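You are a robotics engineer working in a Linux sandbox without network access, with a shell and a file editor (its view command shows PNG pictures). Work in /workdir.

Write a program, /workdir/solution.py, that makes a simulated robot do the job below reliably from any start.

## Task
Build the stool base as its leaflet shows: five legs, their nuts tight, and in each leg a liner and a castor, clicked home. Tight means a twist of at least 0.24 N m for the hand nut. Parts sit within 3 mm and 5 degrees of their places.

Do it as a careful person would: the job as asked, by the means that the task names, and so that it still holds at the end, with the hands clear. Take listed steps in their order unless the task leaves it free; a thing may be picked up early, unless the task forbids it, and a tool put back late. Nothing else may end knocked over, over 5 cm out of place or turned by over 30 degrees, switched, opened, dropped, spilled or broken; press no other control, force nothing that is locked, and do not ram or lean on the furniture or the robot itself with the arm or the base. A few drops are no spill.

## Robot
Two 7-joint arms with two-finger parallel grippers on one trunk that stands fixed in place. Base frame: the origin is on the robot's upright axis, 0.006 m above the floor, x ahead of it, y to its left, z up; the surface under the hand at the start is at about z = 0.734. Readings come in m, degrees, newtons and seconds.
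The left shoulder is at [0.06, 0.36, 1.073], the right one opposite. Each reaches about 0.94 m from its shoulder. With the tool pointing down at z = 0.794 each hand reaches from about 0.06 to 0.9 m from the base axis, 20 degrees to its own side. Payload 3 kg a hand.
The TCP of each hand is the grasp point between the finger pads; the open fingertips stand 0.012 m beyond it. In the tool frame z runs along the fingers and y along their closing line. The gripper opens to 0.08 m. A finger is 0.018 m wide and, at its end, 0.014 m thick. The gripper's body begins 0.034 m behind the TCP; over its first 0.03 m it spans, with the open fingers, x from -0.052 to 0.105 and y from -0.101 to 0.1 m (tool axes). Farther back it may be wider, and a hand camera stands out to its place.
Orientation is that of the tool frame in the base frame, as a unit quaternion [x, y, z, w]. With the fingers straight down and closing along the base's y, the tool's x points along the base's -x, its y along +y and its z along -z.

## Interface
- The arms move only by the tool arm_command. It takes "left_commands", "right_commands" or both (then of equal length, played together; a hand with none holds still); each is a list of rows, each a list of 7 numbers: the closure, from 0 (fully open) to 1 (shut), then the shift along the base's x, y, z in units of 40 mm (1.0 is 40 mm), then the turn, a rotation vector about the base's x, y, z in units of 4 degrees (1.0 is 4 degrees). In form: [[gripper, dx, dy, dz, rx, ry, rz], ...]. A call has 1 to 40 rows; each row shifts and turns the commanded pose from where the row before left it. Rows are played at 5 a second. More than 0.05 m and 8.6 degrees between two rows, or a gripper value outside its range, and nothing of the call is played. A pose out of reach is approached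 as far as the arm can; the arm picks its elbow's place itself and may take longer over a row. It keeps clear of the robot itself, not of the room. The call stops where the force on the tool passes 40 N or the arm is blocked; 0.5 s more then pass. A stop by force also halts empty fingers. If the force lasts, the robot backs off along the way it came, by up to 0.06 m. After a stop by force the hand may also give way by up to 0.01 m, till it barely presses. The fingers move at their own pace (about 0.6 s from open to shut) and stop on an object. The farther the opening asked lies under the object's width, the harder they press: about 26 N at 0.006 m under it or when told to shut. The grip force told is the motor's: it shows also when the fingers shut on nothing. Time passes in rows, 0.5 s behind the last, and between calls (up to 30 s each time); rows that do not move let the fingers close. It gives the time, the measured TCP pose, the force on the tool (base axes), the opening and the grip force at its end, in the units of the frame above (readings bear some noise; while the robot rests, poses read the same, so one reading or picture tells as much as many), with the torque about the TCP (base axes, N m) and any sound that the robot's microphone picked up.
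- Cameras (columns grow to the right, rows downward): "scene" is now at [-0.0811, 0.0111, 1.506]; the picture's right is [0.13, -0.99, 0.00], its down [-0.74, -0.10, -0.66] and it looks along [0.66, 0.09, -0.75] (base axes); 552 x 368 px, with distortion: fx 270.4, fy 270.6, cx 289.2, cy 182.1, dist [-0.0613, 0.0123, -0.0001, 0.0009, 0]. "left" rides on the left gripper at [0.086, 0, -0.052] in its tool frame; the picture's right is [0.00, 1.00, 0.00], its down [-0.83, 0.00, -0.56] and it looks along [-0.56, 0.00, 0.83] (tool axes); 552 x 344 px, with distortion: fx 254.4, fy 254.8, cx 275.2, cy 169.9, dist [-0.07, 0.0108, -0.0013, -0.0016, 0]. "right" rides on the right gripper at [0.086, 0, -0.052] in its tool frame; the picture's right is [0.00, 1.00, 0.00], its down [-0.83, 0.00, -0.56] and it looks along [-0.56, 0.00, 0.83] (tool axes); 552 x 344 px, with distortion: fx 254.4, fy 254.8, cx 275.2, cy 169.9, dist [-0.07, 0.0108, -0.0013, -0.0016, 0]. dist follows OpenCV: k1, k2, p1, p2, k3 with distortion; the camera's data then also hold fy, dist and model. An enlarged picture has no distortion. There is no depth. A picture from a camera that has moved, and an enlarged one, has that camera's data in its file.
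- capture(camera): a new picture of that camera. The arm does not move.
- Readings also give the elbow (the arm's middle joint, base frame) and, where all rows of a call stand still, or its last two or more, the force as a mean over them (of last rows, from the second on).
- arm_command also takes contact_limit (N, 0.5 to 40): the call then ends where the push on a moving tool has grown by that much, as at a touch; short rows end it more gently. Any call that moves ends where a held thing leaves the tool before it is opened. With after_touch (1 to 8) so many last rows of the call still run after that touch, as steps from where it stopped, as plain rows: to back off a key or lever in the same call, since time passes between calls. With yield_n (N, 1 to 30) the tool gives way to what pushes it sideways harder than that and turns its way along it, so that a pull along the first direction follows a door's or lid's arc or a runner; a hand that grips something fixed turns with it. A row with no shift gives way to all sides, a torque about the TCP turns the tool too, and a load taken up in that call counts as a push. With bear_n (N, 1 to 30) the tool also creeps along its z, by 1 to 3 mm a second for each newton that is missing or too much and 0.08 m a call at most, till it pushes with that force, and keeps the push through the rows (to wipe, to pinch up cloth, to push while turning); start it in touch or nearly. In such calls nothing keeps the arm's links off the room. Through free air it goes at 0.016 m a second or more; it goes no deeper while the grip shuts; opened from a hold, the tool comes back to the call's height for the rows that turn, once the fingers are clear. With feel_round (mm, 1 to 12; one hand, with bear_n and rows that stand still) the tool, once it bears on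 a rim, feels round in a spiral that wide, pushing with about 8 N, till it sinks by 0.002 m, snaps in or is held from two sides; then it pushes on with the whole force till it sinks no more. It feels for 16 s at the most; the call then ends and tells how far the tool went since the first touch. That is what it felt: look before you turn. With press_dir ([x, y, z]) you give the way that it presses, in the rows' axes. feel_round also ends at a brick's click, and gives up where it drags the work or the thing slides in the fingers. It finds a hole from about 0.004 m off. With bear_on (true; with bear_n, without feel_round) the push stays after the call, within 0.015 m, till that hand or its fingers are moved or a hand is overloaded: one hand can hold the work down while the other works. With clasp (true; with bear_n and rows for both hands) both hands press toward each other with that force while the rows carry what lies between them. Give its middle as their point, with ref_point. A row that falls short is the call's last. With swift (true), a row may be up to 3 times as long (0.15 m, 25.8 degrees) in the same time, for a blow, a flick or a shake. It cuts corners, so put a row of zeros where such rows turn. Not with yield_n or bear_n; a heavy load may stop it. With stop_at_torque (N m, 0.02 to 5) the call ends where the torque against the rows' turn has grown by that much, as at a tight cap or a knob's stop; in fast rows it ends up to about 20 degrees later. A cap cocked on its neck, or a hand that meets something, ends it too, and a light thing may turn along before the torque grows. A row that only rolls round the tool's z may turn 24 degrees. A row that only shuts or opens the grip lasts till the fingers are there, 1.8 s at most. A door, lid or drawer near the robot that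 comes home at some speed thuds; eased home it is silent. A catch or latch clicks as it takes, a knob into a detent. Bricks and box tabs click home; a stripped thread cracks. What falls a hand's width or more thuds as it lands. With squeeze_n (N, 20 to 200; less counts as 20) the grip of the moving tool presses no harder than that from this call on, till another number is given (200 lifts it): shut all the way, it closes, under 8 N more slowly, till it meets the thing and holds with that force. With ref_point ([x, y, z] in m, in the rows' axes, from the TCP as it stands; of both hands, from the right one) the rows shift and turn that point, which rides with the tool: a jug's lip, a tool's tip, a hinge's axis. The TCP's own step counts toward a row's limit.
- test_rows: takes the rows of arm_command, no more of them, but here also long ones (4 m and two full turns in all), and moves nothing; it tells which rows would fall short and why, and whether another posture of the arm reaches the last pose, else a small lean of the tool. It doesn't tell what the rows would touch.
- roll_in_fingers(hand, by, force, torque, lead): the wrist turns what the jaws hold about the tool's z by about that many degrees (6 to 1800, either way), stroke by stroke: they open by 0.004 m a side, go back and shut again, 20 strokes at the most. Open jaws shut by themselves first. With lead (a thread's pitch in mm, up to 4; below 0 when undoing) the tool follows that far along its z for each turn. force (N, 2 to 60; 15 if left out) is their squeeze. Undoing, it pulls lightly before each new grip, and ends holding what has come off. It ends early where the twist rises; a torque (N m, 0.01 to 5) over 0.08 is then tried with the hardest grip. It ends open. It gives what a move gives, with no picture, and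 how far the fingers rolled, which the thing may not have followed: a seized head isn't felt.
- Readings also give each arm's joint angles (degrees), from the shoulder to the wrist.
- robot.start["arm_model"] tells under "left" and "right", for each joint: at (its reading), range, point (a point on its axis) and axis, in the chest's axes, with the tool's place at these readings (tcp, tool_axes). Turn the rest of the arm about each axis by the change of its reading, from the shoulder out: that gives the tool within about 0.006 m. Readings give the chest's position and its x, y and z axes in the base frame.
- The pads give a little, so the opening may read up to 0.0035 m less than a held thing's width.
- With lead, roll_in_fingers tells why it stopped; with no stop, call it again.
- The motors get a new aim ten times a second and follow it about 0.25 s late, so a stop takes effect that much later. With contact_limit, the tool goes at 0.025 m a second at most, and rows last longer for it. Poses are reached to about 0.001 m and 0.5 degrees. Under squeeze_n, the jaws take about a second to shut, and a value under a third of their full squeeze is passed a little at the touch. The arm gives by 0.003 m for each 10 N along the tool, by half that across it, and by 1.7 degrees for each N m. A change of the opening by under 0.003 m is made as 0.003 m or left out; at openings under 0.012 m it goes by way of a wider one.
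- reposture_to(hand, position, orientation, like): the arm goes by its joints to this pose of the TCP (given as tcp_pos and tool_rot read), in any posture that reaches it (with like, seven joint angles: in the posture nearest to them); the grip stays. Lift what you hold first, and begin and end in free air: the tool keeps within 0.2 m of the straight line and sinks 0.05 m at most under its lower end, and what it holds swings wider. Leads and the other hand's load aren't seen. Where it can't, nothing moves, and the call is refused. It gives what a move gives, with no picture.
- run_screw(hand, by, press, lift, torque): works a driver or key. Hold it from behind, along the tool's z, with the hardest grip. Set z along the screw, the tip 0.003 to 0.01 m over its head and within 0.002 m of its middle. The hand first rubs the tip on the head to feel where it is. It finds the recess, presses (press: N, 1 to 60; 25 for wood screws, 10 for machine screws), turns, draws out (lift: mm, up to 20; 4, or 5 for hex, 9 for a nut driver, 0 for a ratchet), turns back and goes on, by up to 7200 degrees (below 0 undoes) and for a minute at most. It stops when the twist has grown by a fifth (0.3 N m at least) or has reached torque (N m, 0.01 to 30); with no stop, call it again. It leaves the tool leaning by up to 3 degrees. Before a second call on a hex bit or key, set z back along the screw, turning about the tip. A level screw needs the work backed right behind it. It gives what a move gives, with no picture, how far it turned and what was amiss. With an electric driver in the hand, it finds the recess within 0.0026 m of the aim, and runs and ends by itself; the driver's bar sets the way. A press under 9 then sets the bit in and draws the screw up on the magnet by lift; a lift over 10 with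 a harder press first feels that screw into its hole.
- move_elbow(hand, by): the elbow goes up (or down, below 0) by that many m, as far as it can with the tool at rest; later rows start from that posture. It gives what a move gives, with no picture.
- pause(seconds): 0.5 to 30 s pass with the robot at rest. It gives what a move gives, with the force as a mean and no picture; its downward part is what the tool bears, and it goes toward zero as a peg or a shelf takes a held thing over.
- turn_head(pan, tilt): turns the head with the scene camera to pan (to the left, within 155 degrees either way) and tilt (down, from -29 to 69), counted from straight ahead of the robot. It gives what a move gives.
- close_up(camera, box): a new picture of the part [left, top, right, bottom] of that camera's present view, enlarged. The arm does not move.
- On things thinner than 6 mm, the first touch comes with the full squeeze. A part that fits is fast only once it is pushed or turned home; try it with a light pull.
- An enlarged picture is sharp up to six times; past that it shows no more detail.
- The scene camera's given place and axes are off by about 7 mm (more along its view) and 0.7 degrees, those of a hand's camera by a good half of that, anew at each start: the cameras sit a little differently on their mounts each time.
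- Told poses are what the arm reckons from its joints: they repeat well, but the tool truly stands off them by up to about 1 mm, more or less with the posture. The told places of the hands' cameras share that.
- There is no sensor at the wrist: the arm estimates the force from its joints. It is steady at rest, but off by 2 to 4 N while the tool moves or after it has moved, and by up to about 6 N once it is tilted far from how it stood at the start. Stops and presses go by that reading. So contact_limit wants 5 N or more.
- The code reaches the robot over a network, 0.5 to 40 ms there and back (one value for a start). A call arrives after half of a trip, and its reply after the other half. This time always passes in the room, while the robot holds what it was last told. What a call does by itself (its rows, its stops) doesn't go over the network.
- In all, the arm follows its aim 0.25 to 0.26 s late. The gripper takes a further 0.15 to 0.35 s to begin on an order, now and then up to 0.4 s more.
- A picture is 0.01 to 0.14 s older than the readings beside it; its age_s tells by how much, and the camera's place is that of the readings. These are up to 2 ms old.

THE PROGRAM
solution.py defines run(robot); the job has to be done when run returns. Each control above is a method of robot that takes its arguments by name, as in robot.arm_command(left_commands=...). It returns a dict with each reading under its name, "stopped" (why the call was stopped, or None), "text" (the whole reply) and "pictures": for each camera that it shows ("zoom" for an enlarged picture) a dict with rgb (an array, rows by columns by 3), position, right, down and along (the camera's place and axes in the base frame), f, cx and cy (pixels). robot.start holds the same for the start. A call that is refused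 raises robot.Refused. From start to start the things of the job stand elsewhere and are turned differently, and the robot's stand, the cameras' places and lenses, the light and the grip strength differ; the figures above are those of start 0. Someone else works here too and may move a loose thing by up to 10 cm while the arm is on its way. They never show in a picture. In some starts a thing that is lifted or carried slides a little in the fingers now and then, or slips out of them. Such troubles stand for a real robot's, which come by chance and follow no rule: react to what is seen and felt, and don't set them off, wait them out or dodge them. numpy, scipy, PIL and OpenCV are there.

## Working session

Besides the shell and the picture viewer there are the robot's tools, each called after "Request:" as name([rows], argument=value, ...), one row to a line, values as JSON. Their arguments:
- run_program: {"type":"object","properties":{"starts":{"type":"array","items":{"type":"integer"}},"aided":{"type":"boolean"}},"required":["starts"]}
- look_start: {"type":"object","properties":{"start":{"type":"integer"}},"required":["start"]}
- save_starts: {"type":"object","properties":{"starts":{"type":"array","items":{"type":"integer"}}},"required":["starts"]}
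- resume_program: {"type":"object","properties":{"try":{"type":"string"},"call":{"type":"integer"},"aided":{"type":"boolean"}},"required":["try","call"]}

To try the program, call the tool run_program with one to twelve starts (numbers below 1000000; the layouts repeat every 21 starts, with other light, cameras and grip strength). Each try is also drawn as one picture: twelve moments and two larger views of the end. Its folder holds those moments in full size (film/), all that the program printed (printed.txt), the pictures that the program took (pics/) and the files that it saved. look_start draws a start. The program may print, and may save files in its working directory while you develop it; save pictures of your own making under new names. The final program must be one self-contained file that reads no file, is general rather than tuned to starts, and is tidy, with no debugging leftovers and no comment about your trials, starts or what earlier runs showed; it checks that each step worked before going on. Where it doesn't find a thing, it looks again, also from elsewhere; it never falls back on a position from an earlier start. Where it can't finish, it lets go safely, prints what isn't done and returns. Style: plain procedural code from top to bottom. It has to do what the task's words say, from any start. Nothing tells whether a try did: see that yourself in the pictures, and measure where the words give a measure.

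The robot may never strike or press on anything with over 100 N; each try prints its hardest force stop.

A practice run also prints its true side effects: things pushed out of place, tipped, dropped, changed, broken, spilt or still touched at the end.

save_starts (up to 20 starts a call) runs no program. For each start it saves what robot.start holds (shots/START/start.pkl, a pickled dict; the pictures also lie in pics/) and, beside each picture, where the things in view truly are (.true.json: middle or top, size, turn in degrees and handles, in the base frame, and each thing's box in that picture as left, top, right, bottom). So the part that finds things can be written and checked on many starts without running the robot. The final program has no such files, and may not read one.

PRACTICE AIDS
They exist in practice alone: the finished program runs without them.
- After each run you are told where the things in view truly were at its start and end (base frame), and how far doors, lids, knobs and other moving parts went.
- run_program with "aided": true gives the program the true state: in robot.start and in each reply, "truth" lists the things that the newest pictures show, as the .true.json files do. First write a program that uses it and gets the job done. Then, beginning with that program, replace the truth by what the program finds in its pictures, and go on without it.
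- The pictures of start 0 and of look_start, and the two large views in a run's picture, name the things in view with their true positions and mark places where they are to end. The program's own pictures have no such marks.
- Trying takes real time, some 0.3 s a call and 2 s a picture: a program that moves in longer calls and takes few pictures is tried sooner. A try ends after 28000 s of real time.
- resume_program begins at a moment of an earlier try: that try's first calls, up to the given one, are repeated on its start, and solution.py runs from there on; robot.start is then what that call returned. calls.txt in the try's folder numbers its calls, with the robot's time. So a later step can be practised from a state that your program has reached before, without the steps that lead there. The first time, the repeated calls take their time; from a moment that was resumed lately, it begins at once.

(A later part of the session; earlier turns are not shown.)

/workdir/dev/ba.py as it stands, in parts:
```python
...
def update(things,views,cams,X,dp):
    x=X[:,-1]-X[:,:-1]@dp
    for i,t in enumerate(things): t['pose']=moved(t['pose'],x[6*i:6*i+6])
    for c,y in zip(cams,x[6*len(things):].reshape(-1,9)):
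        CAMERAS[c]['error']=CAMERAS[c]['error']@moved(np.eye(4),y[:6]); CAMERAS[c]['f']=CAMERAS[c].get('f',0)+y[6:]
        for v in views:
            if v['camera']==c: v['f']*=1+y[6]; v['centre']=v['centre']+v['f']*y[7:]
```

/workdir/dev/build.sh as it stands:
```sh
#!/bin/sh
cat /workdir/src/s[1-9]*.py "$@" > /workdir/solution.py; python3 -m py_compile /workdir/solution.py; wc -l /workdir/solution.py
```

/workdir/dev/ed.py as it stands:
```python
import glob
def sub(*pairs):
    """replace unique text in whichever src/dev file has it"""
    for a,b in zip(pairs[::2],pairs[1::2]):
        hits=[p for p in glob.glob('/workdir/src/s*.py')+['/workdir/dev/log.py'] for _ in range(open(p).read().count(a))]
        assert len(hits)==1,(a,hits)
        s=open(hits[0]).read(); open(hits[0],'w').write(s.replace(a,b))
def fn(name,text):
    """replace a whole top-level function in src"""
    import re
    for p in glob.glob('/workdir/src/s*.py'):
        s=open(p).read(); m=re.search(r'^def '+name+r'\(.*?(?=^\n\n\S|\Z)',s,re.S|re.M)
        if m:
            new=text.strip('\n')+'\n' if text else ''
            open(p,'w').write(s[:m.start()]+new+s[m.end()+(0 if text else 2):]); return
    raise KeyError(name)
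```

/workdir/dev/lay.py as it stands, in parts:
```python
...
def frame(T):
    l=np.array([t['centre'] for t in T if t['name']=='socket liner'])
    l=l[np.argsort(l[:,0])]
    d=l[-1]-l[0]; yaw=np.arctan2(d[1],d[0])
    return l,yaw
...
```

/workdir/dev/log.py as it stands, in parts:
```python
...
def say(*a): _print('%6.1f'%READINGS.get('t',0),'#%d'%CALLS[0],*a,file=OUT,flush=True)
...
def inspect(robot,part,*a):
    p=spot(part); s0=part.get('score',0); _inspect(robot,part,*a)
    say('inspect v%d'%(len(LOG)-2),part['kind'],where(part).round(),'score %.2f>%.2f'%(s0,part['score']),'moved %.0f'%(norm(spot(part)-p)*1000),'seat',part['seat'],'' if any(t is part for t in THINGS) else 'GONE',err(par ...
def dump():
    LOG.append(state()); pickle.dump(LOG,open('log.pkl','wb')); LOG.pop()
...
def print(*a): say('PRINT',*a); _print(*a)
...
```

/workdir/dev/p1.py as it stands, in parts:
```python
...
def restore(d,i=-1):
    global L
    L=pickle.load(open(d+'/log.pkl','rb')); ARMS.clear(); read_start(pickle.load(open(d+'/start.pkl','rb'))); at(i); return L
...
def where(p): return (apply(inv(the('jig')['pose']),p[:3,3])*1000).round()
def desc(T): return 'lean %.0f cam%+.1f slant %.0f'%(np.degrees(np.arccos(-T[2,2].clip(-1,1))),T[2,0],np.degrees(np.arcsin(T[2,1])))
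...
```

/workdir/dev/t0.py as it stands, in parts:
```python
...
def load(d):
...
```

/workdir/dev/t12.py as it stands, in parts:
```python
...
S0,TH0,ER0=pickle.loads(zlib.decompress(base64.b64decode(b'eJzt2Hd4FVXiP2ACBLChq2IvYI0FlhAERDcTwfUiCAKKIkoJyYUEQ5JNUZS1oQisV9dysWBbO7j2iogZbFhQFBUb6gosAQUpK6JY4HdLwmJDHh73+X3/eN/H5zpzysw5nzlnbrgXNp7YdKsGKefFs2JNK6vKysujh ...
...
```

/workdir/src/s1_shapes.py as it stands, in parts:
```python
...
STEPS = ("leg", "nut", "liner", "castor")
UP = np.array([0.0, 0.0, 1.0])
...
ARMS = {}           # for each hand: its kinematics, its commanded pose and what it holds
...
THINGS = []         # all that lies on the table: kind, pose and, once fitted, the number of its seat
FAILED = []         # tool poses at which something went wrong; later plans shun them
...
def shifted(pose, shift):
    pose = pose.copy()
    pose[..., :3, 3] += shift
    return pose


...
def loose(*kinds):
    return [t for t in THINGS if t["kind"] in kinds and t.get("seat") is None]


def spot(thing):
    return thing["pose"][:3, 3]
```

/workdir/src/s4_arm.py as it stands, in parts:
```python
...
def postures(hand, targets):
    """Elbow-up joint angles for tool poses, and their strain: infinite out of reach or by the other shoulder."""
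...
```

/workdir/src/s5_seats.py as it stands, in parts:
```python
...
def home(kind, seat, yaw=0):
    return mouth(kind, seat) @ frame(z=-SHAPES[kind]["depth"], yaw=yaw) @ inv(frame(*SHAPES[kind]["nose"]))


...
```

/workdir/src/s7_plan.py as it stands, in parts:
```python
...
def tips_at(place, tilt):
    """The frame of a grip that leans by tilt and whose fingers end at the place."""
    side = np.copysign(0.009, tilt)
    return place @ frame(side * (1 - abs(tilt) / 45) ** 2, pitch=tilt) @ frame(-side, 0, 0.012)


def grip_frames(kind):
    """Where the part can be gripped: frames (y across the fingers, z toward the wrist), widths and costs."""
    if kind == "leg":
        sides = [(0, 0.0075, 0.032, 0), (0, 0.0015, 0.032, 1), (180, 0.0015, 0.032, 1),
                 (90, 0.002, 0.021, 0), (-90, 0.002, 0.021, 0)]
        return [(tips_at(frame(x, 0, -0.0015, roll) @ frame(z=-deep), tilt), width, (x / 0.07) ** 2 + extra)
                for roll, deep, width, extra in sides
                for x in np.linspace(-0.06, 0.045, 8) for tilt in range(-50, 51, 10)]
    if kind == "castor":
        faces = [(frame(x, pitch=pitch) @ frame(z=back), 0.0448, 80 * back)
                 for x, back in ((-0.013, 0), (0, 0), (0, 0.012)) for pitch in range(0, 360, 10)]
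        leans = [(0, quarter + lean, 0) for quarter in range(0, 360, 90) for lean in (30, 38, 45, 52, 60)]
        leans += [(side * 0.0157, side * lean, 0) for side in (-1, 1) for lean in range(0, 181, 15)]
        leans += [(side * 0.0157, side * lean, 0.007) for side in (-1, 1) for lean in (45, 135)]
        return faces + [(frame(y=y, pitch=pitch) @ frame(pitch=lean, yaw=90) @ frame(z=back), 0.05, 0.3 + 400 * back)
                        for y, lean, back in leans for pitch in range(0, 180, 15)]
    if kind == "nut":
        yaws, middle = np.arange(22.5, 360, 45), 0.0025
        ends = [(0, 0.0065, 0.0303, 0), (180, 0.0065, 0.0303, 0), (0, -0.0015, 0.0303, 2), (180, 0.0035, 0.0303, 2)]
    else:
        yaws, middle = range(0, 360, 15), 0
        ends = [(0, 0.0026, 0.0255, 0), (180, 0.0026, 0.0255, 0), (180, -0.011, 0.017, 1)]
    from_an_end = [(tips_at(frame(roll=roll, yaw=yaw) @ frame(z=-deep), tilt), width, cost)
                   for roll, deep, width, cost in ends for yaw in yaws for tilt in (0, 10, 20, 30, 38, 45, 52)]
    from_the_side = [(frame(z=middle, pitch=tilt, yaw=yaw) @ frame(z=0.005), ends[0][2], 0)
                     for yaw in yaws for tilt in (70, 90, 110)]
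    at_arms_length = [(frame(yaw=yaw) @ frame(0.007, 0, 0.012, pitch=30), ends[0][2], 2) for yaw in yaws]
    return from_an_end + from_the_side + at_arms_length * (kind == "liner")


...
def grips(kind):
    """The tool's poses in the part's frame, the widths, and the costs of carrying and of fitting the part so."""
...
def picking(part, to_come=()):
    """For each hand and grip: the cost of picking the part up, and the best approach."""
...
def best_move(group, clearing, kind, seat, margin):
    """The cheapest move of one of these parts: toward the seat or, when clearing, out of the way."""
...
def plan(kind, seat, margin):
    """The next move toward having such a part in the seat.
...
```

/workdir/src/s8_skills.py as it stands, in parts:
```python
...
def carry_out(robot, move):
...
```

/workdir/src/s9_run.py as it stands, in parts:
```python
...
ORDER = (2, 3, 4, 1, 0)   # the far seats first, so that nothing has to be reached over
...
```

View /workdir/dev/f054.png

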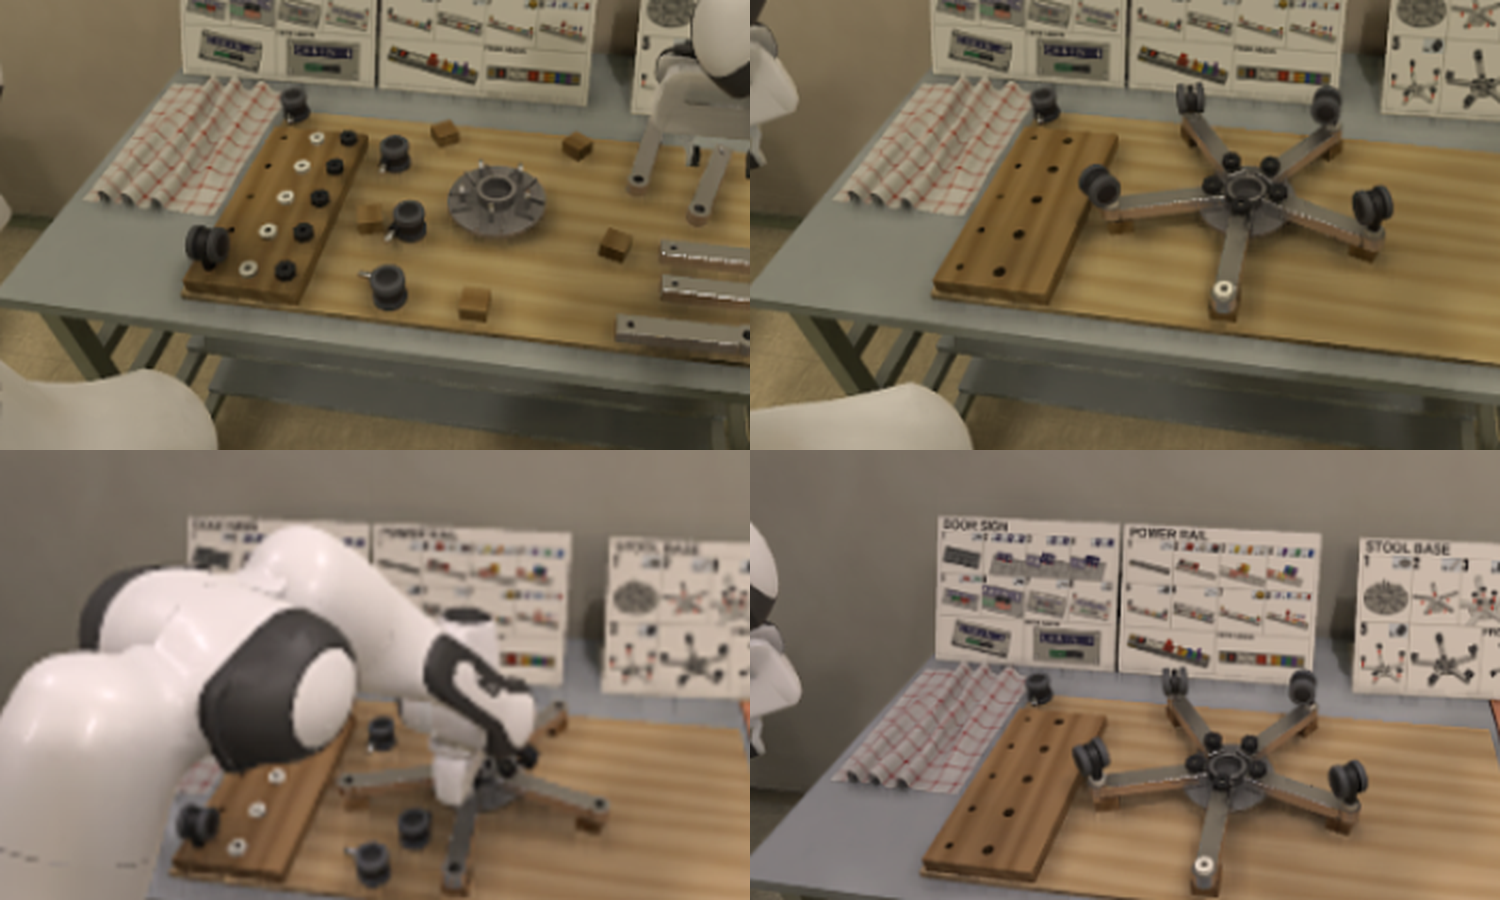

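```bash
cd /workdir/dev; cat ../src/s4_arm.py | sed -n 1,140p; grep -n "def obstacles" -A14 ../src/*.py; cat > far7.py <<'E'
import sys; sys.argv=['x']
exec(open('p1.py').read())
for dz,dx in ((0,0),(.004,0),(.01,0),(-.004,.002)):
    restore('../runs/038_start5021'); FAILED.clear()
    for t in THINGS: t['pose']=shifted(t['pose'],(dx,0,dz))
    for k in STEPS[:2]:
        for seat in ORDER[1:]: loose(k)[0].update(pose=shifted(home(k,seat),-.008*UP*(k=='nut')),seat=seat)
    for seat in ORDER: loose('liner')[0].update(pose=home('liner',seat),seat=seat)
    C=sorted(loose('castor'),key=lambda c:spot(c)[0])
    for c,seat in zip(C,ORDER[:4]): c.update(pose=home('castor',seat),seat=seat)
    c=C[-1]; S=ARMS['left']['point'][0]
    print(len(C),spot(c).round(3),where(c['pose']),c['pose'][:3,:3].round(2).tolist(),'dist %.4f'%norm(spot(c)-S))
    picks,ap=picking(c); G=grips('castor')
    for g in np.argsort(picks[0])[:6]:
        if picks[0,g]<np.inf: print('  ',g,'%.1f'%picks[0,g],ap[0,g],(G[0][g][:3,3]*1000).round(),desc(c['pose']@G[0][g]),postures('left',(c['pose']@G[0][g])[None])[0].round())
    try:
        m=plan('castor',0,.008); print('plan',m['cost'],m.get('seat'),'stroke' in m)
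    except Setback as e: print(e)
E
python3 far7.py
```

```text
# ---------------------------------------------------------------- the arms

class Setback(Exception):
    """A step did not work; the job goes on from a fresh look."""


def note(reply):
    """Keeps the readings, counts the sounds heard and lets what is held follow its hand."""
    heard = " ".join(text for text in reply["text"].splitlines() if text.startswith("heard"))
    SOUNDS.update(click="snap" in heard or "click" in heard, pop="pop" in heard)
    READINGS.update(reply)
    for hand, arm in ARMS.items():
        if arm.get("load"):
            arm["load"]["pose"] = tool(hand) @ arm["hold"]
    return reply


def tool(hand):
    pose = frame(*READINGS[hand + "_tcp_pos"])
    pose[:3, :3] = Rotation.from_quat(READINGS[hand + "_tool_rot"]).as_matrix()
    return pose


def joints(hand):
    return np.array(READINGS[hand + "_joint angles"], float)


def opening(hand):
    return READINGS[hand + "_opening"]


def read_start(start):
    note(start)
    CAMERAS["scene"] = dict(lens=start["pictures"]["scene"], error=np.eye(4))
    for hand in HANDS:
        arm = ARMS[hand] = {key: np.array(value, float) for key, value in start["arm_model"][hand].items()}
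        arm["point"] += start["chest position"]
        arm["rest"] = frame(*arm["tcp"] + start["chest position"])
        arm["rest"][:3, :3] = Rotation.from_matrix(arm["tool_axes"].T).as_matrix()
        arm["sense"] = np.sign(arm["axis"][6] @ arm["rest"][:3, 2])
        arm.update(aim=tool(hand), closure=0.0, load=None, parked=False)
        lens = start["pictures"][hand]
        CAMERAS[hand] = dict(lens=lens, error=np.eye(4), mount=inv(tool(hand)) @ camera_pose(lens))


def forward(hand, angles):
    """The tool's poses and the arm's Jacobians (a row for each joint) at these postures."""
    arm = ARMS[hand]
    poses, points, axes = np.tile(np.eye(4), (len(angles), 1, 1)), [], []
    for axis, point, turn in zip(unit(arm["axis"]), arm["point"], np.radians(angles - arm["at"]).T[..., None, None]):
        points.append(apply(poses, point))
        axes.append(poses[:, :3, :3] @ axis)
        skew = np.cross(np.eye(3), axis)
        poses[:, :3, :3] = poses[:, :3, :3] @ (np.eye(3) + np.sin(turn) * skew + (1 - np.cos(turn)) * (skew @ skew))
        poses[:, :3, 3] = points[-1] - poses[:, :3, :3] @ point
    poses, points, axes = poses @ arm["rest"], np.stack(points, 1), np.stack(axes, 1)
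    return poses, np.concatenate([np.cross(axes, poses[:, None, :3, 3] - points), axes], 2)


def postures(hand, targets):
    """Elbow-up joint angles for tool poses, and their strain: infinite out of reach or by the other shoulder."""
    arm = ARMS[hand]
    low, high = np.array([[-120, -60, -80, 30, -140, -20, -999], [120, 95, 80, 158, 140, 140, 999]])
    angles = np.tile([0.0, 25, 0, 110, 0, 50, -45], (len(targets), 1))
    angles[:, 0] = heading(apply(targets, (0, 0, -0.2)) - arm["point"][0]) * arm["axis"][0, 2]
    poses, jacobians = forward(hand, angles)
    angles[:, 6] += np.degrees((twist_to(poses, targets) * jacobians[:, 6])[:, 3:].sum(1))
    weights, swivel = np.array([1, 1, 1, 0.25, 0.25, 0.25, 0.02]), np.tile(np.eye(7)[:, 2:3], (len(targets), 1, 1))
    for _ in range(25):
        poses, jacobians = forward(hand, angles)
        error = np.c_[twist_to(poses, targets), -np.radians(angles[:, 2])] * weights
        slopes = np.concatenate([jacobians, swivel], 2) * weights
        normal = slopes @ slopes.swapaxes(1, 2) + (1e-5 + 0.2 * (error ** 2).sum(1))[:, None, None] * np.eye(7)
        angles = (angles + np.degrees(np.linalg.solve(normal, slopes @ error[..., None])[..., 0])).clip(low, high)
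    angles[:, 6] = (angles[:, 6] + 225) % 360 - 225
    apart = norm((apply(targets, (0, 0, -0.2)) - arm["point"][0] * (1, -1, 1))[:, :2], axis=1)
    beyond = np.c_[(55 - angles[:, 3]) / 15, (angles[:, 3] - 145) / 12, (20 - angles[:, 5]) / 25,
                   (np.abs(angles[:, 4]) - 50) / 70, (np.abs(angles[:, 6] + 45) - 135) / 20, (0.48 - apart) / 0.06]
    reached = (norm(error[:, :6], axis=1) < 0.0005) & (np.abs(angles[:, 6] + 45) < 159) & (apart > 0.36)
    return angles, np.where(reached, (beyond.clip(0) ** 2).sum(1), np.inf)


def upright(x=0.0, y=0.0, z=0.0, yaw=0.0):
    """The tool pointing down; at yaw 0 its camera is on the robot's side."""
    return frame(x, y, z, pitch=180, yaw=yaw)


def misgivings(poses):
    """A cost for tool poses like those at which something went wrong."""
    return sum(2 * np.exp(-norm((poses - failed)[:, :3] * (1.5, 1.5, 1.5, 30), axis=(1, 2)) ** 2) for failed in FAILED)


def check_load(hand):
    """A part that has left the fingers will first be looked for straight below."""
    part = ARMS[hand]["load"]
    if part and (opening(hand) < 0.004 or "left the tool" in str(READINGS["stopped"])):
        fall = np.arange(0, -0.5, -0.002)[:, None] * UP
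        landed = distance(spot(part) + fall, obstacles(part)) < SHAPES[part["kind"]]["rest"]
        part.update(pose=shifted(part["pose"], fall[landed.argmax()]), seat=None, sure=False, spread=WIDE)
        ARMS[hand]["load"] = None
        raise Setback(f"the {part['kind']} has slipped out of the fingers")


def play(robot, hand, steps, **options):
    """Plays twists as rows and keeps track of the commanded pose."""
    arm = ARMS[hand]
    rows = [np.r_[arm["closure"], step[:3] / 0.04, np.degrees(step[3:]) / 4].tolist() for step in steps]
    reply = note(robot.arm_command(**{hand + "_commands": rows}, **options))
    for step in steps:
        arm["aim"] = moved(arm["aim"], step)
    if reply["stopped"] or "out of reach" in reply["text"]:
        arm["aim"] = tool(hand)
    check_load(hand)
    return reply


def steps_to(start, end, stride):
    twist = twist_to(start, end)
    count = min(40, 1 + int(max(norm(twist[:3]) / stride, np.degrees(norm(twist[3:])) / 7)))
    return [twist / count] * count


def glide(robot, hand, target, stride=0.015, **options):
    """Goes straight to the pose. Tells whether it got there without being stopped."""
    return not play(robot, hand, steps_to(ARMS[hand]["aim"], target, stride), **options)["stopped"]


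def trim(robot, hand, target):
    """Takes out what the arm's friction has left of a move through free air."""
    for _ in range(4):
        error = twist_to(tool(hand), target)
        if norm(error[:3] * (1, 1, 0.5)) < 0.0003 or norm(error[:3]) > 0.005:
            break
        play(robot, hand, [error * (0.8, 0.8, 0.8, 0.5, 0.5, 0.5)])


def jaws(robot, hand, width, **options):
    ARMS[hand]["closure"] = float(np.clip(1 - width / 0.08, 0, 1))
    play(robot, hand, [np.zeros(6)], **options)
../src/s1_shapes.py:250:def obstacles(*spared):
../src/s1_shapes.py-251-    """The solids of the room (table, leaflets, side bench), of the hub's ribs and of all things but these."""
../src/s1_shapes.py-252-    room = [box(frame(z=TABLE_Z - 0.1), 2, 3, 0.2), box(frame(0.42, 0, 0.1), 0.2, 3, 0.36),
../src/s1_shapes.py-253-            box(frame(0, -0.85, 0), 0.8, 0.6, 0.24), rod(frame(z=0.0275), 0.079, 0.007)]
../src/s1_shapes.py-254-    return placed(the("jig")["pose"], room) + solids_of(others(*spared))
../src/s1_shapes.py-255-
../src/s1_shapes.py-256-
../src/s1_shapes.py-257-def others(*things):
../src/s1_shapes.py-258-    return [thing for thing in THINGS if not any(thing is t for t in things)]
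../src/s1_shapes.py-259-
../src/s1_shapes.py-260-
../src/s1_shapes.py-261-def the(kind, seat=None):
../src/s1_shapes.py-262-    return next((t for t in THINGS if t["kind"] == kind and t.get("seat") == seat), None)
../src/s1_shapes.py-263-
../src/s1_shapes.py-264-
5 [0.94 0.57 0.77] [195. 418.  23.] [[0.44, -0.0, 0.9], [-0.9, -0.0, 0.44], [0.0, -1.0, -0.0]] dist 0.9553
no way was found to bring a castor there
5 [0.94 0.57 0.78] [195. 418.  23.] [[0.44, -0.0, 0.9], [-0.9, -0.0, 0.44], [0.0, -1.0, -0.0]] dist 0.9541
   547 10.3 3 [ -2. -21.  -4.] lean 45 cam+0.7 slant 0 [[ -14.   90.    1.   30.   30.   24. -221.]]
plan 16.265788479044875 None False
5 [0.94 0.57 0.78] [195. 418.  23.] [[0.44, -0.0, 0.9], [-0.9, -0.0, 0.44], [0.0, -1.0, -0.0]] dist 0.9523
   545 6.3 0 [ -1. -21.  -5.] lean 45 cam+0.7 slant 0 [[ -13.   86.   -0.   34.    5.   15. -186.]]
   547 9.8 3 [ -2. -21.  -4.] lean 45 cam+0.7 slant 0 [[ -13.   89.    1.   30.   31.   23. -221.]]
   540 9.9 4 [  1. -21.  -5.] lean 45 cam+0.7 slant 0 [[ -11.   89.   -2.   30.  -38.   32. -123.]]
plan 12.290931711124301 None False
5 [0.94 0.57 0.77] [195. 418.  23.] [[0.44, -0.0, 0.9], [-0.9, -0.0, 0.44], [0.0, -1.0, -0.0]] dist 0.9585
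no way was found to bring a castor there
```

```bash
cd /workdir/dev; cat mock.py; echo ------; cat lay.py; echo ------; cat mc.py | head -60; ls ../shots | wc -l; nproc
```

```text
import os,pickle,sys
os.environ['OMP_NUM_THREADS']='1'
d=os.path.abspath(sys.argv[1]); os.chdir('/tmp')
exec(compile(open('/workdir/solution.py').read(),'/workdir/solution.py','exec'))
L=pickle.load(open(d+'/log.pkl','rb')); S=pickle.load(open(d+'/start.pkl','rb'))
class R:
    start=S; width=0
    class Refused(Exception): pass
    def __init__(s): s.r=dict(S,stopped=None,text=''); s.n=0
    def set(s,h,T): s.r[h+'_tcp_pos']=T[:3,3].tolist(); s.r[h+'_tool_rot']=Rotation.from_matrix(T[:3,:3]).as_quat().tolist(); s.r[h+'_joint angles']=postures(h,T[None])[0][0].tolist()
    def reposture_to(s,hand,position,orientation,like):
        T=frame(*position);T[:3,:3]=Rotation.from_quat(orientation).as_matrix(); s.set(hand,T); return dict(s.r)
    def arm_command(s,**k):
        for h in HANDS:
            if h+'_commands' not in k: continue
            T=tool(h); assert 1<=len(k[h+'_commands'])<=40
            for r in k[h+'_commands']: T=moved(T,np.r_[np.array(r[1:4])*.04,np.radians(r[4:])*4])
            s.set(h,T); s.r[h+'_opening']=(1-r[0])*.08 or s.width
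        s.n+='stop_at_torque' in k
        return dict(s.r,stopped='torque as asked' if 'stop_at_torque' in k and s.n%5 in(3,4) else None,text='heard: snap' if np.random.rand()<.08 else '')
    def close_up(s,**k): return dict(s.r,pictures=dict(zoom=S['pictures'][k['camera']]))
    def turn_head(s,**k): return dict(s.r)
    def capture(s,**k): return dict(s.r)
    def pause(s,**k): return dict(s.r)
def _fit(things,*a,**k):
    for t in things: t.update(score=.7,seen=100)
def locate(kind,view,near,*a,**k): return dict(kind=kind,pose=frame(*near),score=0,seen=100)
def sweep_stem(*a): pass
def off_centre(*a): return 0
def triangulate(*a): return []
def find_jig(robot):
    e=next(e for e in L if len(e['things'])==22 and all(t.get('sure') for t in e['things'][2:])); THINGS[:]=[dict(t,new=False) for t in e['things']]
    if '017' in d: THINGS[-1]['pose']=the('jig')['pose']@frame(.099,.278,.0325)
_grasp=grasp
def grasp(robot,hand,part,grip,approach): R.width=grips(part['kind'])[1][grip]; _grasp(robot,hand,part,grip,approach)
run(R())
------
import json,numpy as np,pickle
np.set_printoptions(precision=4,suppress=True,linewidth=200)
def frame(T):
    l=np.array([t['centre'] for t in T if t['name']=='socket liner'])
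    l=l[np.argsort(l[:,0])]
    d=l[-1]-l[0]; yaw=np.arctan2(d[1],d[0])
    return l,yaw
if __name__=='__main__':
  sizes=set()
  for s in range(23):
    T=[]
    for c in('scene','left','right'):
        for t in json.load(open(f'../shots/{s}/pics/000_{c}.true.json'))['things']:
            t.pop('box',0)
            if t not in T: T.append(t)
    for t in T: sizes.add((t['name'],*t['size']))
    l,yaw=frame(T)
    R=np.array([[np.cos(yaw),-np.sin(yaw)],[np.sin(yaw),np.cos(yaw)]])
    hub=l[0,:2]-R@[-0.2037,0.3365]; z=l[0,2]-0.020
    f=lambda t:"(%d,%d,%d y%d t%d)"%(*((np.array(t['centre'][:2])-hub)@R*1000),(t['centre'][2]-z)*1000,(t['yaw']-np.degrees(yaw)+180)%360-180,t['tilt'])
    print(s,len(l),'hub',hub,round(z,3),round(np.degrees(yaw),1),'L',*[f(t) for t in T if 'leg' in t['name']],'\n     C',*[f(t) for t in T if 'cast' in t['name']],'N',*[f(t) for t in T if 'nut' in t['name']][:1])
  print(sizes)
------
# Monte Carlo: drop one part somewhere, run the planner till it is seated
import sys; A=sys.argv[1:]; sys.argv=['x']
exec(open('p1.py').read())
LAY=pickle.load(open('layouts.pkl','rb')); KEYS=sorted(LAY)
def scene(kind,seed):
    rng=np.random.default_rng(seed); s=KEYS[rng.integers(len(KEYS))]
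    ARMS.clear(); read_start(pickle.load(open(LAY[s]['run']+'/start.pkl','rb'))); THINGS[:]=[dict(t,seat=None) for t in LAY[s]['things']]; FAILED.clear(); J=the('jig')['pose']
    for k in STEPS[:STEPS.index(kind)+1]:
        for seat in ORDER[:5-(k==kind)]: loose(k)[0].update(pose=shifted(home(k,seat),-.008*UP*(k=='nut')),seat=seat)
    p=loose(kind)[0]
    for t in loose(*STEPS):
        while t is not p and t['kind']=='castor' and distance(skin(solids_of([t]),.005)+.003*UP,solids_of(parts(others(t,p)))+room_for('leg',0)+solids_of(THINGS[:2])*('was' in t)).min()<.002:
            t.update(was=1,pose=J@frame(rng.uniform(-.19,.15),rng.uniform(-.4,.2),.0224,roll=90,yaw=rng.uniform(0,360)))
    R={'leg':[frame(z=.0108,roll=180,pitch=-1),frame(z=.0108,roll=180,pitch=-1),frame(z=.0173,roll=90),frame(z=.0173,roll=-90)],'nut':[frame(z=.0085),frame(z=.0085,roll=180),frame(z=.0085,roll=180),frame(z=.0149,pitch=90)@frame(yaw=22.5)],'liner':[frame(z=.02),frame(z=.004,roll=180),frame(z=.0136,pitch=75),frame(z=.0136,pitch=75)],'castor':RESTS['castor']}[kind]
    while 1:
        r=rng.integers(len(R)); p['pose']=J@frame(rng.uniform(-.2,.19),rng.uniform(-.4,-.1) if kind=='leg' else rng.uniform(.12,.25),0,yaw=rng.uniform(0,360))@R[r]
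        if kind=='liner': p['pose']=p['pose']@frame(yaw=rng.uniform(0,360))
        if distance(skin(solids_of([p]),.004)+.002*UP,solids_of(others(p))).min()>0.0005: return s,p
def solve(kind,seed,verbose=False):
    s,p0=scene(kind,seed); out=[]; t=time.time(); w=where(p0['pose']); tilt=np.degrees(np.arccos(p0['pose'][2,2].clip(-1,1)))
    loc=[apply(inv(sp),w/1000)*1000 for sp in SPOKES]; k=np.argmax([l[0] for l in loc])
    for n in range(10):
        try: m=plan(kind,0,.008)
        except Setback: out.append('FAIL'); break
        p=m['part']
        if 'stroke' in m:
            if len(m['stroke'])==5: d=unit((m['stroke'][-1]-m['stroke'][0])[:3,3]*(1,1,0)); p['pose']=frame(*spot(p)+.03*d-.005*UP,yaw=heading(p['pose'][:3,0]))
            else: p['pose']=shifted(p['pose'],.85*(m['stroke'][-1]-m['stroke'][0])[:3,3])
            out.append('N%s:%.0f'%(p['kind'][:2],m['cost'])); verbose and print(out[-1],where(p['pose'])); continue
        G=grips(p['kind']); g=G[0][m['grip']]; c=effort(m['goals']@g,G[1][m['grip']]+.012,obstacles(p))[m['side']]
        verbose and print(p['kind'],where(p['pose']),desc(p['pose']@g),m['approach'][3],'->',where(m['goals'][c.argmin()]),desc(m['goals'][c.argmin()]@g))
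        p.update(pose=m['goals'][c.argmin()],seat=m['seat'],halts=p.get("halts",0)+1); out.append('%s%s%.0f:%.0f'%(p['kind'][:2],'LR'[m['side']],np.degrees(np.arccos(p['pose'][2,2].clip(-1,1))),m['cost']))
        if the(kind,0): break
    else: out.append('LOOP')
    ok=the(kind,0) is not None
    print('ok ' if ok else 'BAD',kind,seed,'lay',s,'leg%d r%.0f y%.0f t%.0f'%(k,*loc[k][:2],tilt),' '.join(out),'%.0fs'%(time.time()-t),flush=True)
if __name__=='__main__' and A:
    for a in A[1:]:
        for seed in (range(*map(int,a.split('-'))) if '-' in a else [int(a)]): solve(A[0],seed,'-' not in a)
96
2
```

```bash
cd /workdir/dev; python3 - <<'E'
import json,glob,collections,numpy as np,pickle,os
D=collections.defaultdict(lambda:collections.defaultdict(list))
for d in glob.glob('../shots/*'):
    s=int(d.split('/')[-1]); T=[]
    for c in ('scene','left','right'):
        try: T+=json.load(open(f'{d}/pics/000_{c}.true.json'))['things']
        except Exception: pass
    L=sorted(t['centre'] for t in T if 'liner' in t['name'])
    if L: D[s%21][(round(L[0][0],2),round(L[0][1],2))].append(s)
for k in sorted(D): print(k,{p:len(v) for p,v in D[k].items()})
LAY=pickle.load(open('layouts.pkl','rb')); print({k:(v['things'][0]['pose'][:3,3].round(3).tolist()) for k,v in LAY.items()})
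print([os.path.basename(os.path.dirname(p)) for p in sorted(glob.glob('../runs/*/log.pkl'))][-80:])
E
```

```text
0 {(0.49, 0.45): 3}
1 {(0.52, 0.34): 3}
2 {(0.34, 0.39): 9, (0.54, 0.49): 8, (0.44, 0.39): 2}
3 {(0.47, 0.39): 3}
4 {(0.49, 0.49): 3}
5 {(0.56, 0.39): 5}
6 {(0.45, 0.41): 3}
7 {(0.34, 0.4): 4, (0.44, 0.41): 3}
8 {(0.43, 0.5): 3}
9 {(0.45, 0.38): 3}
10 {(0.45, 0.36): 3}
11 {(0.41, 0.53): 3}
12 {(0.42, 0.47): 2}
13 {(0.53, 0.47): 9}
14 {(0.49, 0.37): 3}
15 {(0.48, 0.36): 3}
16 {(0.45, 0.39): 3}
17 {(0.55, 0.42): 5}
18 {(0.3, 0.42): 5, (0.31, 0.32): 2}
19 {(0.46, 0.48): 2}
20 {(0.33, 0.41): 4}
{63: [0.673, 0.099, 0.748], 64: [0.704, -0.004, 0.746], 66: [0.675, 0.051, 0.752], 68: [0.732, 0.035, 0.745], 69: [0.644, 0.07, 0.749], 71: [0.641, 0.163, 0.756], 72: [0.642, 0.031, 0.746], 74: [0.638, 0.215, 0.754], 75: [0.66, 0.157, 0.751], 76: [0.72, 0.123, 0.76], 77: [0.673, 0.023, 0.754], 78: [0.714, 0.049, 0.742], 79: [0.646, 0.047, 0.748], 80: [0.731, 0.071, 0.752], 81: [0.534, 0.098, 0.753], 82: [0.654, 0.141, 0.756], 83: [0.565, 0.1, 0.758]}
['005_start0', '008_start0', '009_start0', '011_start0', '012_start2', '012_start3', '012_start5', '012_start7', '013_start21', '013_start22', '013_start25', '013_start27', '013_start29', '013_start30', '013_start31', '013_start32', '013_start33', '013_start34', '013_start35', '013_start36', '014_start37', '014_start38', '014_start39', '014_start40', '014_start41', '016_start1', '017_start42', '019_start42', '019_start43', '020_start65', '020_start70', '021_start65', '021_start70', '029_start3016', '030_start3016', '031_start3016', '032_start3022', '035_start4022', '038_start5021', '039_start5021', '040_start5021', '041_start5021', '042_start5021', '043_start5021', '044_start5021', '045_start5021', '046_start5021', '047_start5021',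 '048_start5021', '049_start5021', '051_start5021', '052_start5021', '053_start5021']
```

Request:
save_starts(starts=[7000,7021,7042,7063,7084,7105,7126,7147,7168,7189,7210,7231,7252,7273,7011,7032,7053,7074,7095,7116])

```text
shots/7000: start.pkl, pics/000_scene.true.json, pics/000_right.true.json, pics/000_left.true.json
shots/7021: start.pkl, pics/000_scene.true.json, pics/000_right.true.json, pics/000_left.true.json
shots/7042: start.pkl, pics/000_scene.true.json, pics/000_right.true.json, pics/000_left.true.json
shots/7063: start.pkl, pics/000_scene.true.json, pics/000_right.true.json, pics/000_left.true.json
shots/7084: start.pkl, pics/000_scene.true.json, pics/000_right.true.json, pics/000_left.true.json
shots/7105: start.pkl, pics/000_scene.true.json, pics/000_right.true.json, pics/000_left.true.json
shots/7126: start.pkl, pics/000_scene.true.json, pics/000_right.true.json, pics/000_left.true.json
shots/7147: start.pkl, pics/000_scene.true.json, pics/000_right.true.json, pics/000_left.true.json
shots/7168: start.pkl, pics/000_scene.true.json, pics/000_right.true.json, pics/000_left.true.json
shots/7189: start.pkl, pics/000_scene.true.json, pics/000_right.true.json, pics/000_left.true.json
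shots/7210: start.pkl, pics/000_scene.true.json, pics/000_right.true.json, pics/000_left.true.json
shots/7231: start.pkl, pics/000_scene.true.json, pics/000_right.true.json, pics/000_left.true.json
shots/7252: start.pkl, pics/000_scene.true.json, pics/000_right.true.json, pics/000_left.true.json
shots/7273: start.pkl, pics/000_scene.true.json, pics/000_right.true.json, pics/000_left.true.json
shots/7011: start.pkl, pics/000_scene.true.json, pics/000_right.true.json, pics/000_left.true.json
shots/7032: start.pkl, pics/000_scene.true.json, pics/000_right.true.json, pics/000_left.true.json
shots/7053: start.pkl, pics/000_scene.true.json, pics/000_right.true.json, pics/000_left.true.json
shots/7074: start.pkl, pics/000_scene.true.json, pics/000_right.true.json, pics/000_left.true.json
shots/7095: start.pkl, pics/000_scene.true.json, pics/000_right.true.json, pics/000_left.true.json
shots/7116: start.pkl, pics/000_scene.true.json, pics/000_right.true.json, pics/000_left.true.json
```

Request:
save_starts(starts=[7137,7158,7179,7200,7221,7242,7263,7284,7013,7034,7055,7076,7097,7118,7139,7160,7181,7202,7223,7244])

```text
shots/7137: start.pkl, pics/000_scene.true.json, pics/000_right.true.json, pics/000_left.true.json
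shots/7158: start.pkl, pics/000_scene.true.json, pics/000_right.true.json, pics/000_left.true.json
shots/7179: start.pkl, pics/000_scene.true.json, pics/000_right.true.json, pics/000_left.true.json
shots/7200: start.pkl, pics/000_scene.true.json, pics/000_right.true.json, pics/000_left.true.json
shots/7221: start.pkl, pics/000_scene.true.json, pics/000_right.true.json, pics/000_left.true.json
shots/7242: start.pkl, pics/000_scene.true.json, pics/000_right.true.json, pics/000_left.true.json
shots/7263: start.pkl, pics/000_scene.true.json, pics/000_right.true.json, pics/000_left.true.json
shots/7284: start.pkl, pics/000_scene.true.json, pics/000_right.true.json, pics/000_left.true.json
shots/7013: start.pkl, pics/000_scene.true.json, pics/000_right.true.json, pics/000_left.true.json
shots/7034: start.pkl, pics/000_scene.true.json, pics/000_right.true.json, pics/000_left.true.json
shots/7055: start.pkl, pics/000_scene.true.json, pics/000_right.true.json, pics/000_left.true.json
shots/7076: start.pkl, pics/000_scene.true.json, pics/000_right.true.json, pics/000_left.true.json
shots/7097: start.pkl, pics/000_scene.true.json, pics/000_right.true.json, pics/000_left.true.json
shots/7118: start.pkl, pics/000_scene.true.json, pics/000_right.true.json, pics/000_left.true.json
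shots/7139: start.pkl, pics/000_scene.true.json, pics/000_right.true.json, pics/000_left.true.json
shots/7160: start.pkl, pics/000_scene.true.json, pics/000_right.true.json, pics/000_left.true.json
shots/7181: start.pkl, pics/000_scene.true.json, pics/000_right.true.json, pics/000_left.true.json
shots/7202: start.pkl, pics/000_scene.true.json, pics/000_right.true.json, pics/000_left.true.json
shots/7223: start.pkl, pics/000_scene.true.json, pics/000_right.true.json, pics/000_left.true.json
shots/7244: start.pkl, pics/000_scene.true.json, pics/000_right.true.json, pics/000_left.true.json
```

```bash
cd /workdir/dev; cat > stands.py <<'E'
import json,glob,collections
D=collections.defaultdict(lambda:collections.defaultdict(list))
for d in glob.glob('../shots/*'):
    s=int(d.split('/')[-1]); T=[]
    for c in ('scene','left','right'):
        try: T+=json.load(open(f'{d}/pics/000_{c}.true.json'))['things']
        except Exception: pass
    L=sorted(t['centre'] for t in T if 'liner' in t['name'])
    if L: D[s%21][(round(L[0][0],2),round(L[0][1],2))].append(s)
for k in (2,7,18,20): print(k,{p:(len(v),sorted(v)[-3:]) for p,v in D[k].items()})
E
python3 stands.py
```

```text
2 {(0.34, 0.39): (9, [6071, 6113, 6176]), (0.54, 0.49): (8, [6134, 6155, 6197]), (0.44, 0.39): (2, [23, 6029])}
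7 {(0.34, 0.4): (10, [7147, 7189, 7252]), (0.44, 0.41): (11, [7210, 7231, 7273])}
18 {(0.31, 0.32): (10, [7179, 7221, 7284]), (0.3, 0.42): (11, [7200, 7242, 7263])}
20 {(0.33, 0.41): (16, [7202, 7223, 7244])}
```

```bash
cd /workdir/dev; python3 - <<'E'
from ed import *
sub('''        leans += [(side * 0.0157, side * lean, 0.007) for side in (-1, 1) for lean in (45, 135)]
''','''        leans += [(side * y, side * lean, back)
                  for y, back in ((0.0157, 0.007), (0.0107, 0.014)) for side in (-1, 1) for lean in (45, 135)]
''')
E
sh build.sh; sed -i 's/((0,0),(.004,0),(.01,0),(-.004,.002))/((0,0),(.004,0),(-.006,0),(-.006,.001),(-.006,.002))/' far7.py; python3 far7.py
```

```text
1918 /workdir/solution.py
5 [0.94 0.57 0.77] [195. 418.  23.] [[0.44, -0.0, 0.9], [-0.9, -0.0, 0.44], [0.0, -1.0, -0.0]] dist 0.9553
   619 8.8 0 [ -0. -21. -10.] lean 45 cam+0.7 slant 0 [[ -14.   86.    0.   34.  -29.   18. -143.]]
   621 8.9 0 [ -3. -21. -10.] lean 45 cam+0.7 slant 0 [[ -13.   85.    0.   38.    6.   12. -187.]]
   623 12.4 3 [ -5. -21.  -9.] lean 45 cam+0.7 slant 0 [[ -13.   88.    0.   30.   34.   22. -224.]]
   616 12.5 4 [  3. -21. -10.] lean 45 cam+0.7 slant 0 [[ -11.   90.   -2.   30.  -39.   31. -121.]]
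plan 14.816913552244706 None False
5 [0.94 0.57 0.78] [195. 418.  23.] [[0.44, -0.0, 0.9], [-0.9, -0.0, 0.44], [0.0, -1.0, -0.0]] dist 0.9541
   619 8.6 0 [ -0. -21. -10.] lean 45 cam+0.7 slant 0 [[ -14.   85.   -0.   36.  -30.   18. -142.]]
   621 8.8 0 [ -3. -21. -10.] lean 45 cam+0.7 slant 0 [[ -13.   84.    0.   40.    6.   12. -187.]]
   547 10.3 3 [ -2. -21.  -4.] lean 45 cam+0.7 slant 0 [[ -14.   90.    1.   30.   30.   24. -221.]]
   623 12.3 3 [ -5. -21.  -9.] lean 45 cam+0.7 slant 0 [[-13.  86.   0.  32.  35.  21. 135.]]
   616 12.4 4 [  3. -21. -10.] lean 45 cam+0.7 slant 0 [[ -11.   89.   -2.   30.  -40.   31. -121.]]
plan 14.627573091412344 None False
5 [0.94 0.57 0.77] [195. 418.  23.] [[0.44, -0.0, 0.9], [-0.9, -0.0, 0.44], [0.0, -1.0, -0.0]] dist 0.9572
   621 9.1 0 [ -3. -21. -10.] lean 45 cam+0.7 slant 0 [[ -13.   87.   -0.   35.    6.   13. -187.]]
   623 12.6 3 [ -5. -21.  -9.] lean 45 cam+0.7 slant 0 [[ -13.   90.    0.   30.   33.   22. -223.]]
   616 12.9 4 [  3. -21. -10.] lean 45 cam+0.7 slant 0 [[ -11.   91.   -2.   30.  -39.   31. -121.]]
plan 15.150855754438496 None False
5 [0.94 0.57 0.77] [195. 418.  23.] [[0.44, -0.0, 0.9], [-0.9, -0.0, 0.44], [0.0, -1.0, -0.0]] dist 0.9582
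   621 9.3 0 [ -3. -21. -10.] lean 45 cam+0.7 slant 0 [[ -13.   88.   -0.   33.    6.   14. -186.]]
   623 12.8 3 [ -5. -21.  -9.] lean 45 cam+0.7 slant 0 [[ -13.   90.    1.   30.   32.   22. -223.]]
plan 15.33440531240361 None False
5 [0.94 0.57 0.77] [195. 418.  23.] [[0.44, -0.0, 0.9], [-0.9, -0.0, 0.44], [0.0, -1.0, -0.0]] dist 0.9591
no way was found to bring a castor there
```

```bash
cd /workdir/dev; cat > x8.py <<'E'
def finish(robot): pickle.dump(S0,open('start.pkl','wb')); dump()
def build(robot):
    c=max(loose('castor'),key=lambda c:spot(c)[0])
    THINGS[:]=[t for t in THINGS if t is c or t['kind']!='liner' or norm(spot(t)-spot(c))>.0]
    inspect(robot,c)
    m=best_move([c],False,'castor',0,.008)
    say('MOVE',m['cost'],m.get('grip'),m['cost']<np.inf and (grips('castor')[0][m['grip']][:3,3]*1000,where(dict(pose=m['goals'][0]))))
    carry_out(robot,m)
    m=best_move([c],False,'castor',0,.008); say('NEXT',m['cost'],m.get('seat'))
E
sh build.sh log.py t12.py x8.py
```

```text
2042 /workdir/solution.py
```

Request:
resume_program(try="038_start5021", call=290, aided=true)

```text
start 5021: the program ran to its end; ended at 500 s after 46 calls; force stops 0; side effects: none; picture: runs/057_start5021/film.png
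truly, at the start (base frame, m): stool leg middle [0.53, -0.149, 0.762], turned -89.0 degrees; socket liner middle [0.541, 0.487, 0.77], turned -90.0 degrees; stool leg middle [0.61, -0.212, 0.762], turned -90.0 degrees; socket liner middle [0.617, 0.486, 0.77], turned -90.0 degrees; stool leg middle [0.68, -0.212, 0.762], turned -90.0 degrees; socket liner middle [0.693, 0.486, 0.77], turned -90.0 degrees; stool leg middle [0.846, -0.201, 0.762], turned 162.0 degrees; socket liner middle [0.769, 0.486, 0.77], turned -90.0 degrees; stool leg middle [0.903, -0.094, 0.762], turned 169.0 degrees; socket liner middle [0.845, 0.486, 0.77], turned -90.0 degrees; hand nut middle [0.541, 0.428, 0.782], turned -90.0 degrees; new castor middle [0.556, 0.549, 0.791], turned -90.0 degrees; hand nut middle [0.617, 0.427, 0.782], turned -90.0 degrees; new castor middle [0.545, 0.288, 0.772], turned 50.0 degrees; hand nut middle [0.693, 0.427, 0.782], turned -90.0 degrees; new castor middle [0.663, 0.28, 0.772], turned 132.0 degrees
truly, at the end (base frame, m): stool leg middle [0.852, 0.069, 0.786], turned -37.0 degrees; socket liner middle [0.541, 0.487, 0.77], turned -90.0 degrees; stool leg middle [0.61, -0.212, 0.762], turned -90.0 degrees; socket liner middle [0.617, 0.486, 0.77], turned -90.0 degrees; stool leg middle [0.68, -0.212, 0.762], turned -90.0 degrees; socket liner middle [0.693, 0.486, 0.77], turned -90.0 degrees; stool leg middle [0.845, -0.201, 0.762], turned 162.0 degrees; socket liner middle [0.769, 0.486, 0.77], turned -90.0 degrees; stool leg middle [0.903, -0.094, 0.762], turned 169.0 degrees; socket liner middle [0.845, 0.486, 0.77], turned -90.0 degrees; hand nut middle [0.541, 0.428, 0.782], turned -90.0 degrees; new castor middle [0.556, 0.55, 0.791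], turned -90.0 degrees; hand nut middle [0.79, 0.117, 0.804], turned -137.0 degrees; new castor middle [0.545, 0.288, 0.772], turned 51.0 degrees; hand nut middle [0.693, 0.427, 0.782], turned -90.0 degrees; new castor middle [0.663, 0.28, 0.772], turned 131.0 degrees
Not done: leg 1, leg 2, leg 4, leg 5, nut 1, nut 2, nut 4, nut 5, liner 1, liner 2, liner 3, liner 4, liner 5, castor 1, castor 2, castor 3, castor 4, castor 5
```

```bash
cd /workdir/dev; r=$(ls ../runs | tail -1); echo $r; ./o $r . 220 | head -40
```

```text
057_start5021
#6 inspect v0 castor [195 418 23] 0.61>0.65 moved 1 seat None err [375.6 10 -18.6] tilt 90/4
#6 MOVE 15.015010015547109 621 (array([-2.6, -20.6, -9.6]), array([-220 , 620 , 10.4]))
#9 confirm v2 castor True 0.74 [-0.1 -0.1 -0.1 0 0 -0.1] err [375.5 9.9 -18.7] tilt 90/4
#24 carry 461 mm 22 s [-0.4 -0.9 0.9 0.2 -0.2 0]
#25 hold v3 0.77 n130 [-0.9 0.2 0.2 0.3 -0.4 0.4] open 0.0487 err [-33.4 231.9 -2.6] tilt 90/4
#37 push p0 short -0.0 from [0.8 0.5] end [0.5 0.6 0 0.3 -0.2 0] F [2.7 0.5 6.2] open 48.7 -0:4 -0:4 -0:6
#41 confirm v4 castor True 0.74 [1 -0.2 0 0 0 -0.2] err [-31.7 232.1 -30.8] tilt 90/4
#45 inspect v5 castor [-219 620 11] 0.77>0.50 moved 1 seat None err [-31.4 232.6 -30.4] tilt 90/4
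#45 NEXT 3.426228463551446 0
#46 PRINT Not done: leg 1, leg 2, leg 4, leg 5, nut 1, nut 2, nut 4, nut 5, liner 1, liner 2, liner 3, liner 4, liner 5, castor 1, castor 2, castor 3, castor 4, castor 5
```

```bash
cd /workdir/dev; cp -r ../src ../src_bak_057; python3 - <<'E'
from ed import *
sub('''        return faces + [(frame(y=y, pitch=pitch) @ frame(pitch=lean, yaw=90) @ frame(z=back), 0.05, 0.3 + 400 * back)
                        for y, lean, back in leans for pitch in range(0, 180, 15)]
''','''        treads = [(frame(y=y, pitch=pitch) @ frame(pitch=lean, yaw=90) @ frame(z=back), 0.05, 0.3 + 400 * back)
                  for y, lean, back in leans for pitch in range(0, 180, 15)]
        stem = [(tips_at(frame(-0.013, 0, -0.044, roll=roll) @ frame(z=-0.007, yaw=-roll), tilt), 0.0104, 9)
                for roll in (90, -90) for tilt in (0, 20, 30, 38)]
        return faces + treads + stem
''')
E
sh build.sh; sed -i 's/((0,0),(.004,0),(-.006,0),(-.006,.001),(-.006,.002))/((0,0),(-.006,.004),(-.006,.02),(-.006,.03))/' far7.py; python3 far7.py; python3 - <<'E'
import sys; sys.argv=['x']
exec(open('p1.py').read())
restore('../runs/038_start5021')
G=grips('castor')
for g in np.flatnonzero(G[1]<.02): print(g,(G[0][g][:3,3]*1000).round(),G[0][g][:3,2].round(2),G[2][g],G[3][g])
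E
```

```text
1921 /workdir/solution.py
5 [0.94 0.57 0.77] [195. 418.  23.] [[0.44, -0.0, 0.9], [-0.9, -0.0, 0.44], [0.0, -1.0, -0.0]] dist 0.9553
   619 8.8 0 [ -0. -21. -10.] lean 45 cam+0.7 slant 0 [[ -14.   86.    0.   34.  -29.   18. -143.]]
   621 8.9 0 [ -3. -21. -10.] lean 45 cam+0.7 slant 0 [[ -13.   85.    0.   38.    6.   12. -187.]]
   623 12.4 3 [ -5. -21.  -9.] lean 45 cam+0.7 slant 0 [[ -13.   88.    0.   30.   34.   22. -224.]]
   616 12.5 4 [  3. -21. -10.] lean 45 cam+0.7 slant 0 [[ -11.   90.   -2.   30.  -39.   31. -121.]]
plan 14.816913552244706 None False
5 [0.95 0.57 0.77] [195. 418.  23.] [[0.44, -0.0, 0.9], [-0.9, -0.0, 0.44], [0.0, -1.0, -0.0]] dist 0.9609
no way was found to bring a castor there
5 [0.96 0.57 0.77] [195. 418.  23.] [[0.44, -0.0, 0.9], [-0.9, -0.0, 0.44], [0.0, -1.0, -0.0]] dist 0.9757
no way was found to bring a castor there
5 [0.97 0.57 0.77] [195. 418.  23.] [[0.44, -0.0, 0.9], [-0.9, -0.0, 0.44], [0.0, -1.0, -0.0]] dist 0.9850
no way was found to bring a castor there
672 [-13.  -5. -44.] [ 0.  1. -0.] 9.0 5.5
673 [-13.  -5. -44.] [-0.  1. -0.] 9.0 0.5
674 [-13.   5. -44.] [ 0. -1. -0.] 9.0 5.5
675 [-13.   5. -44.] [-0. -1. -0.] 9.0 0.5
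```

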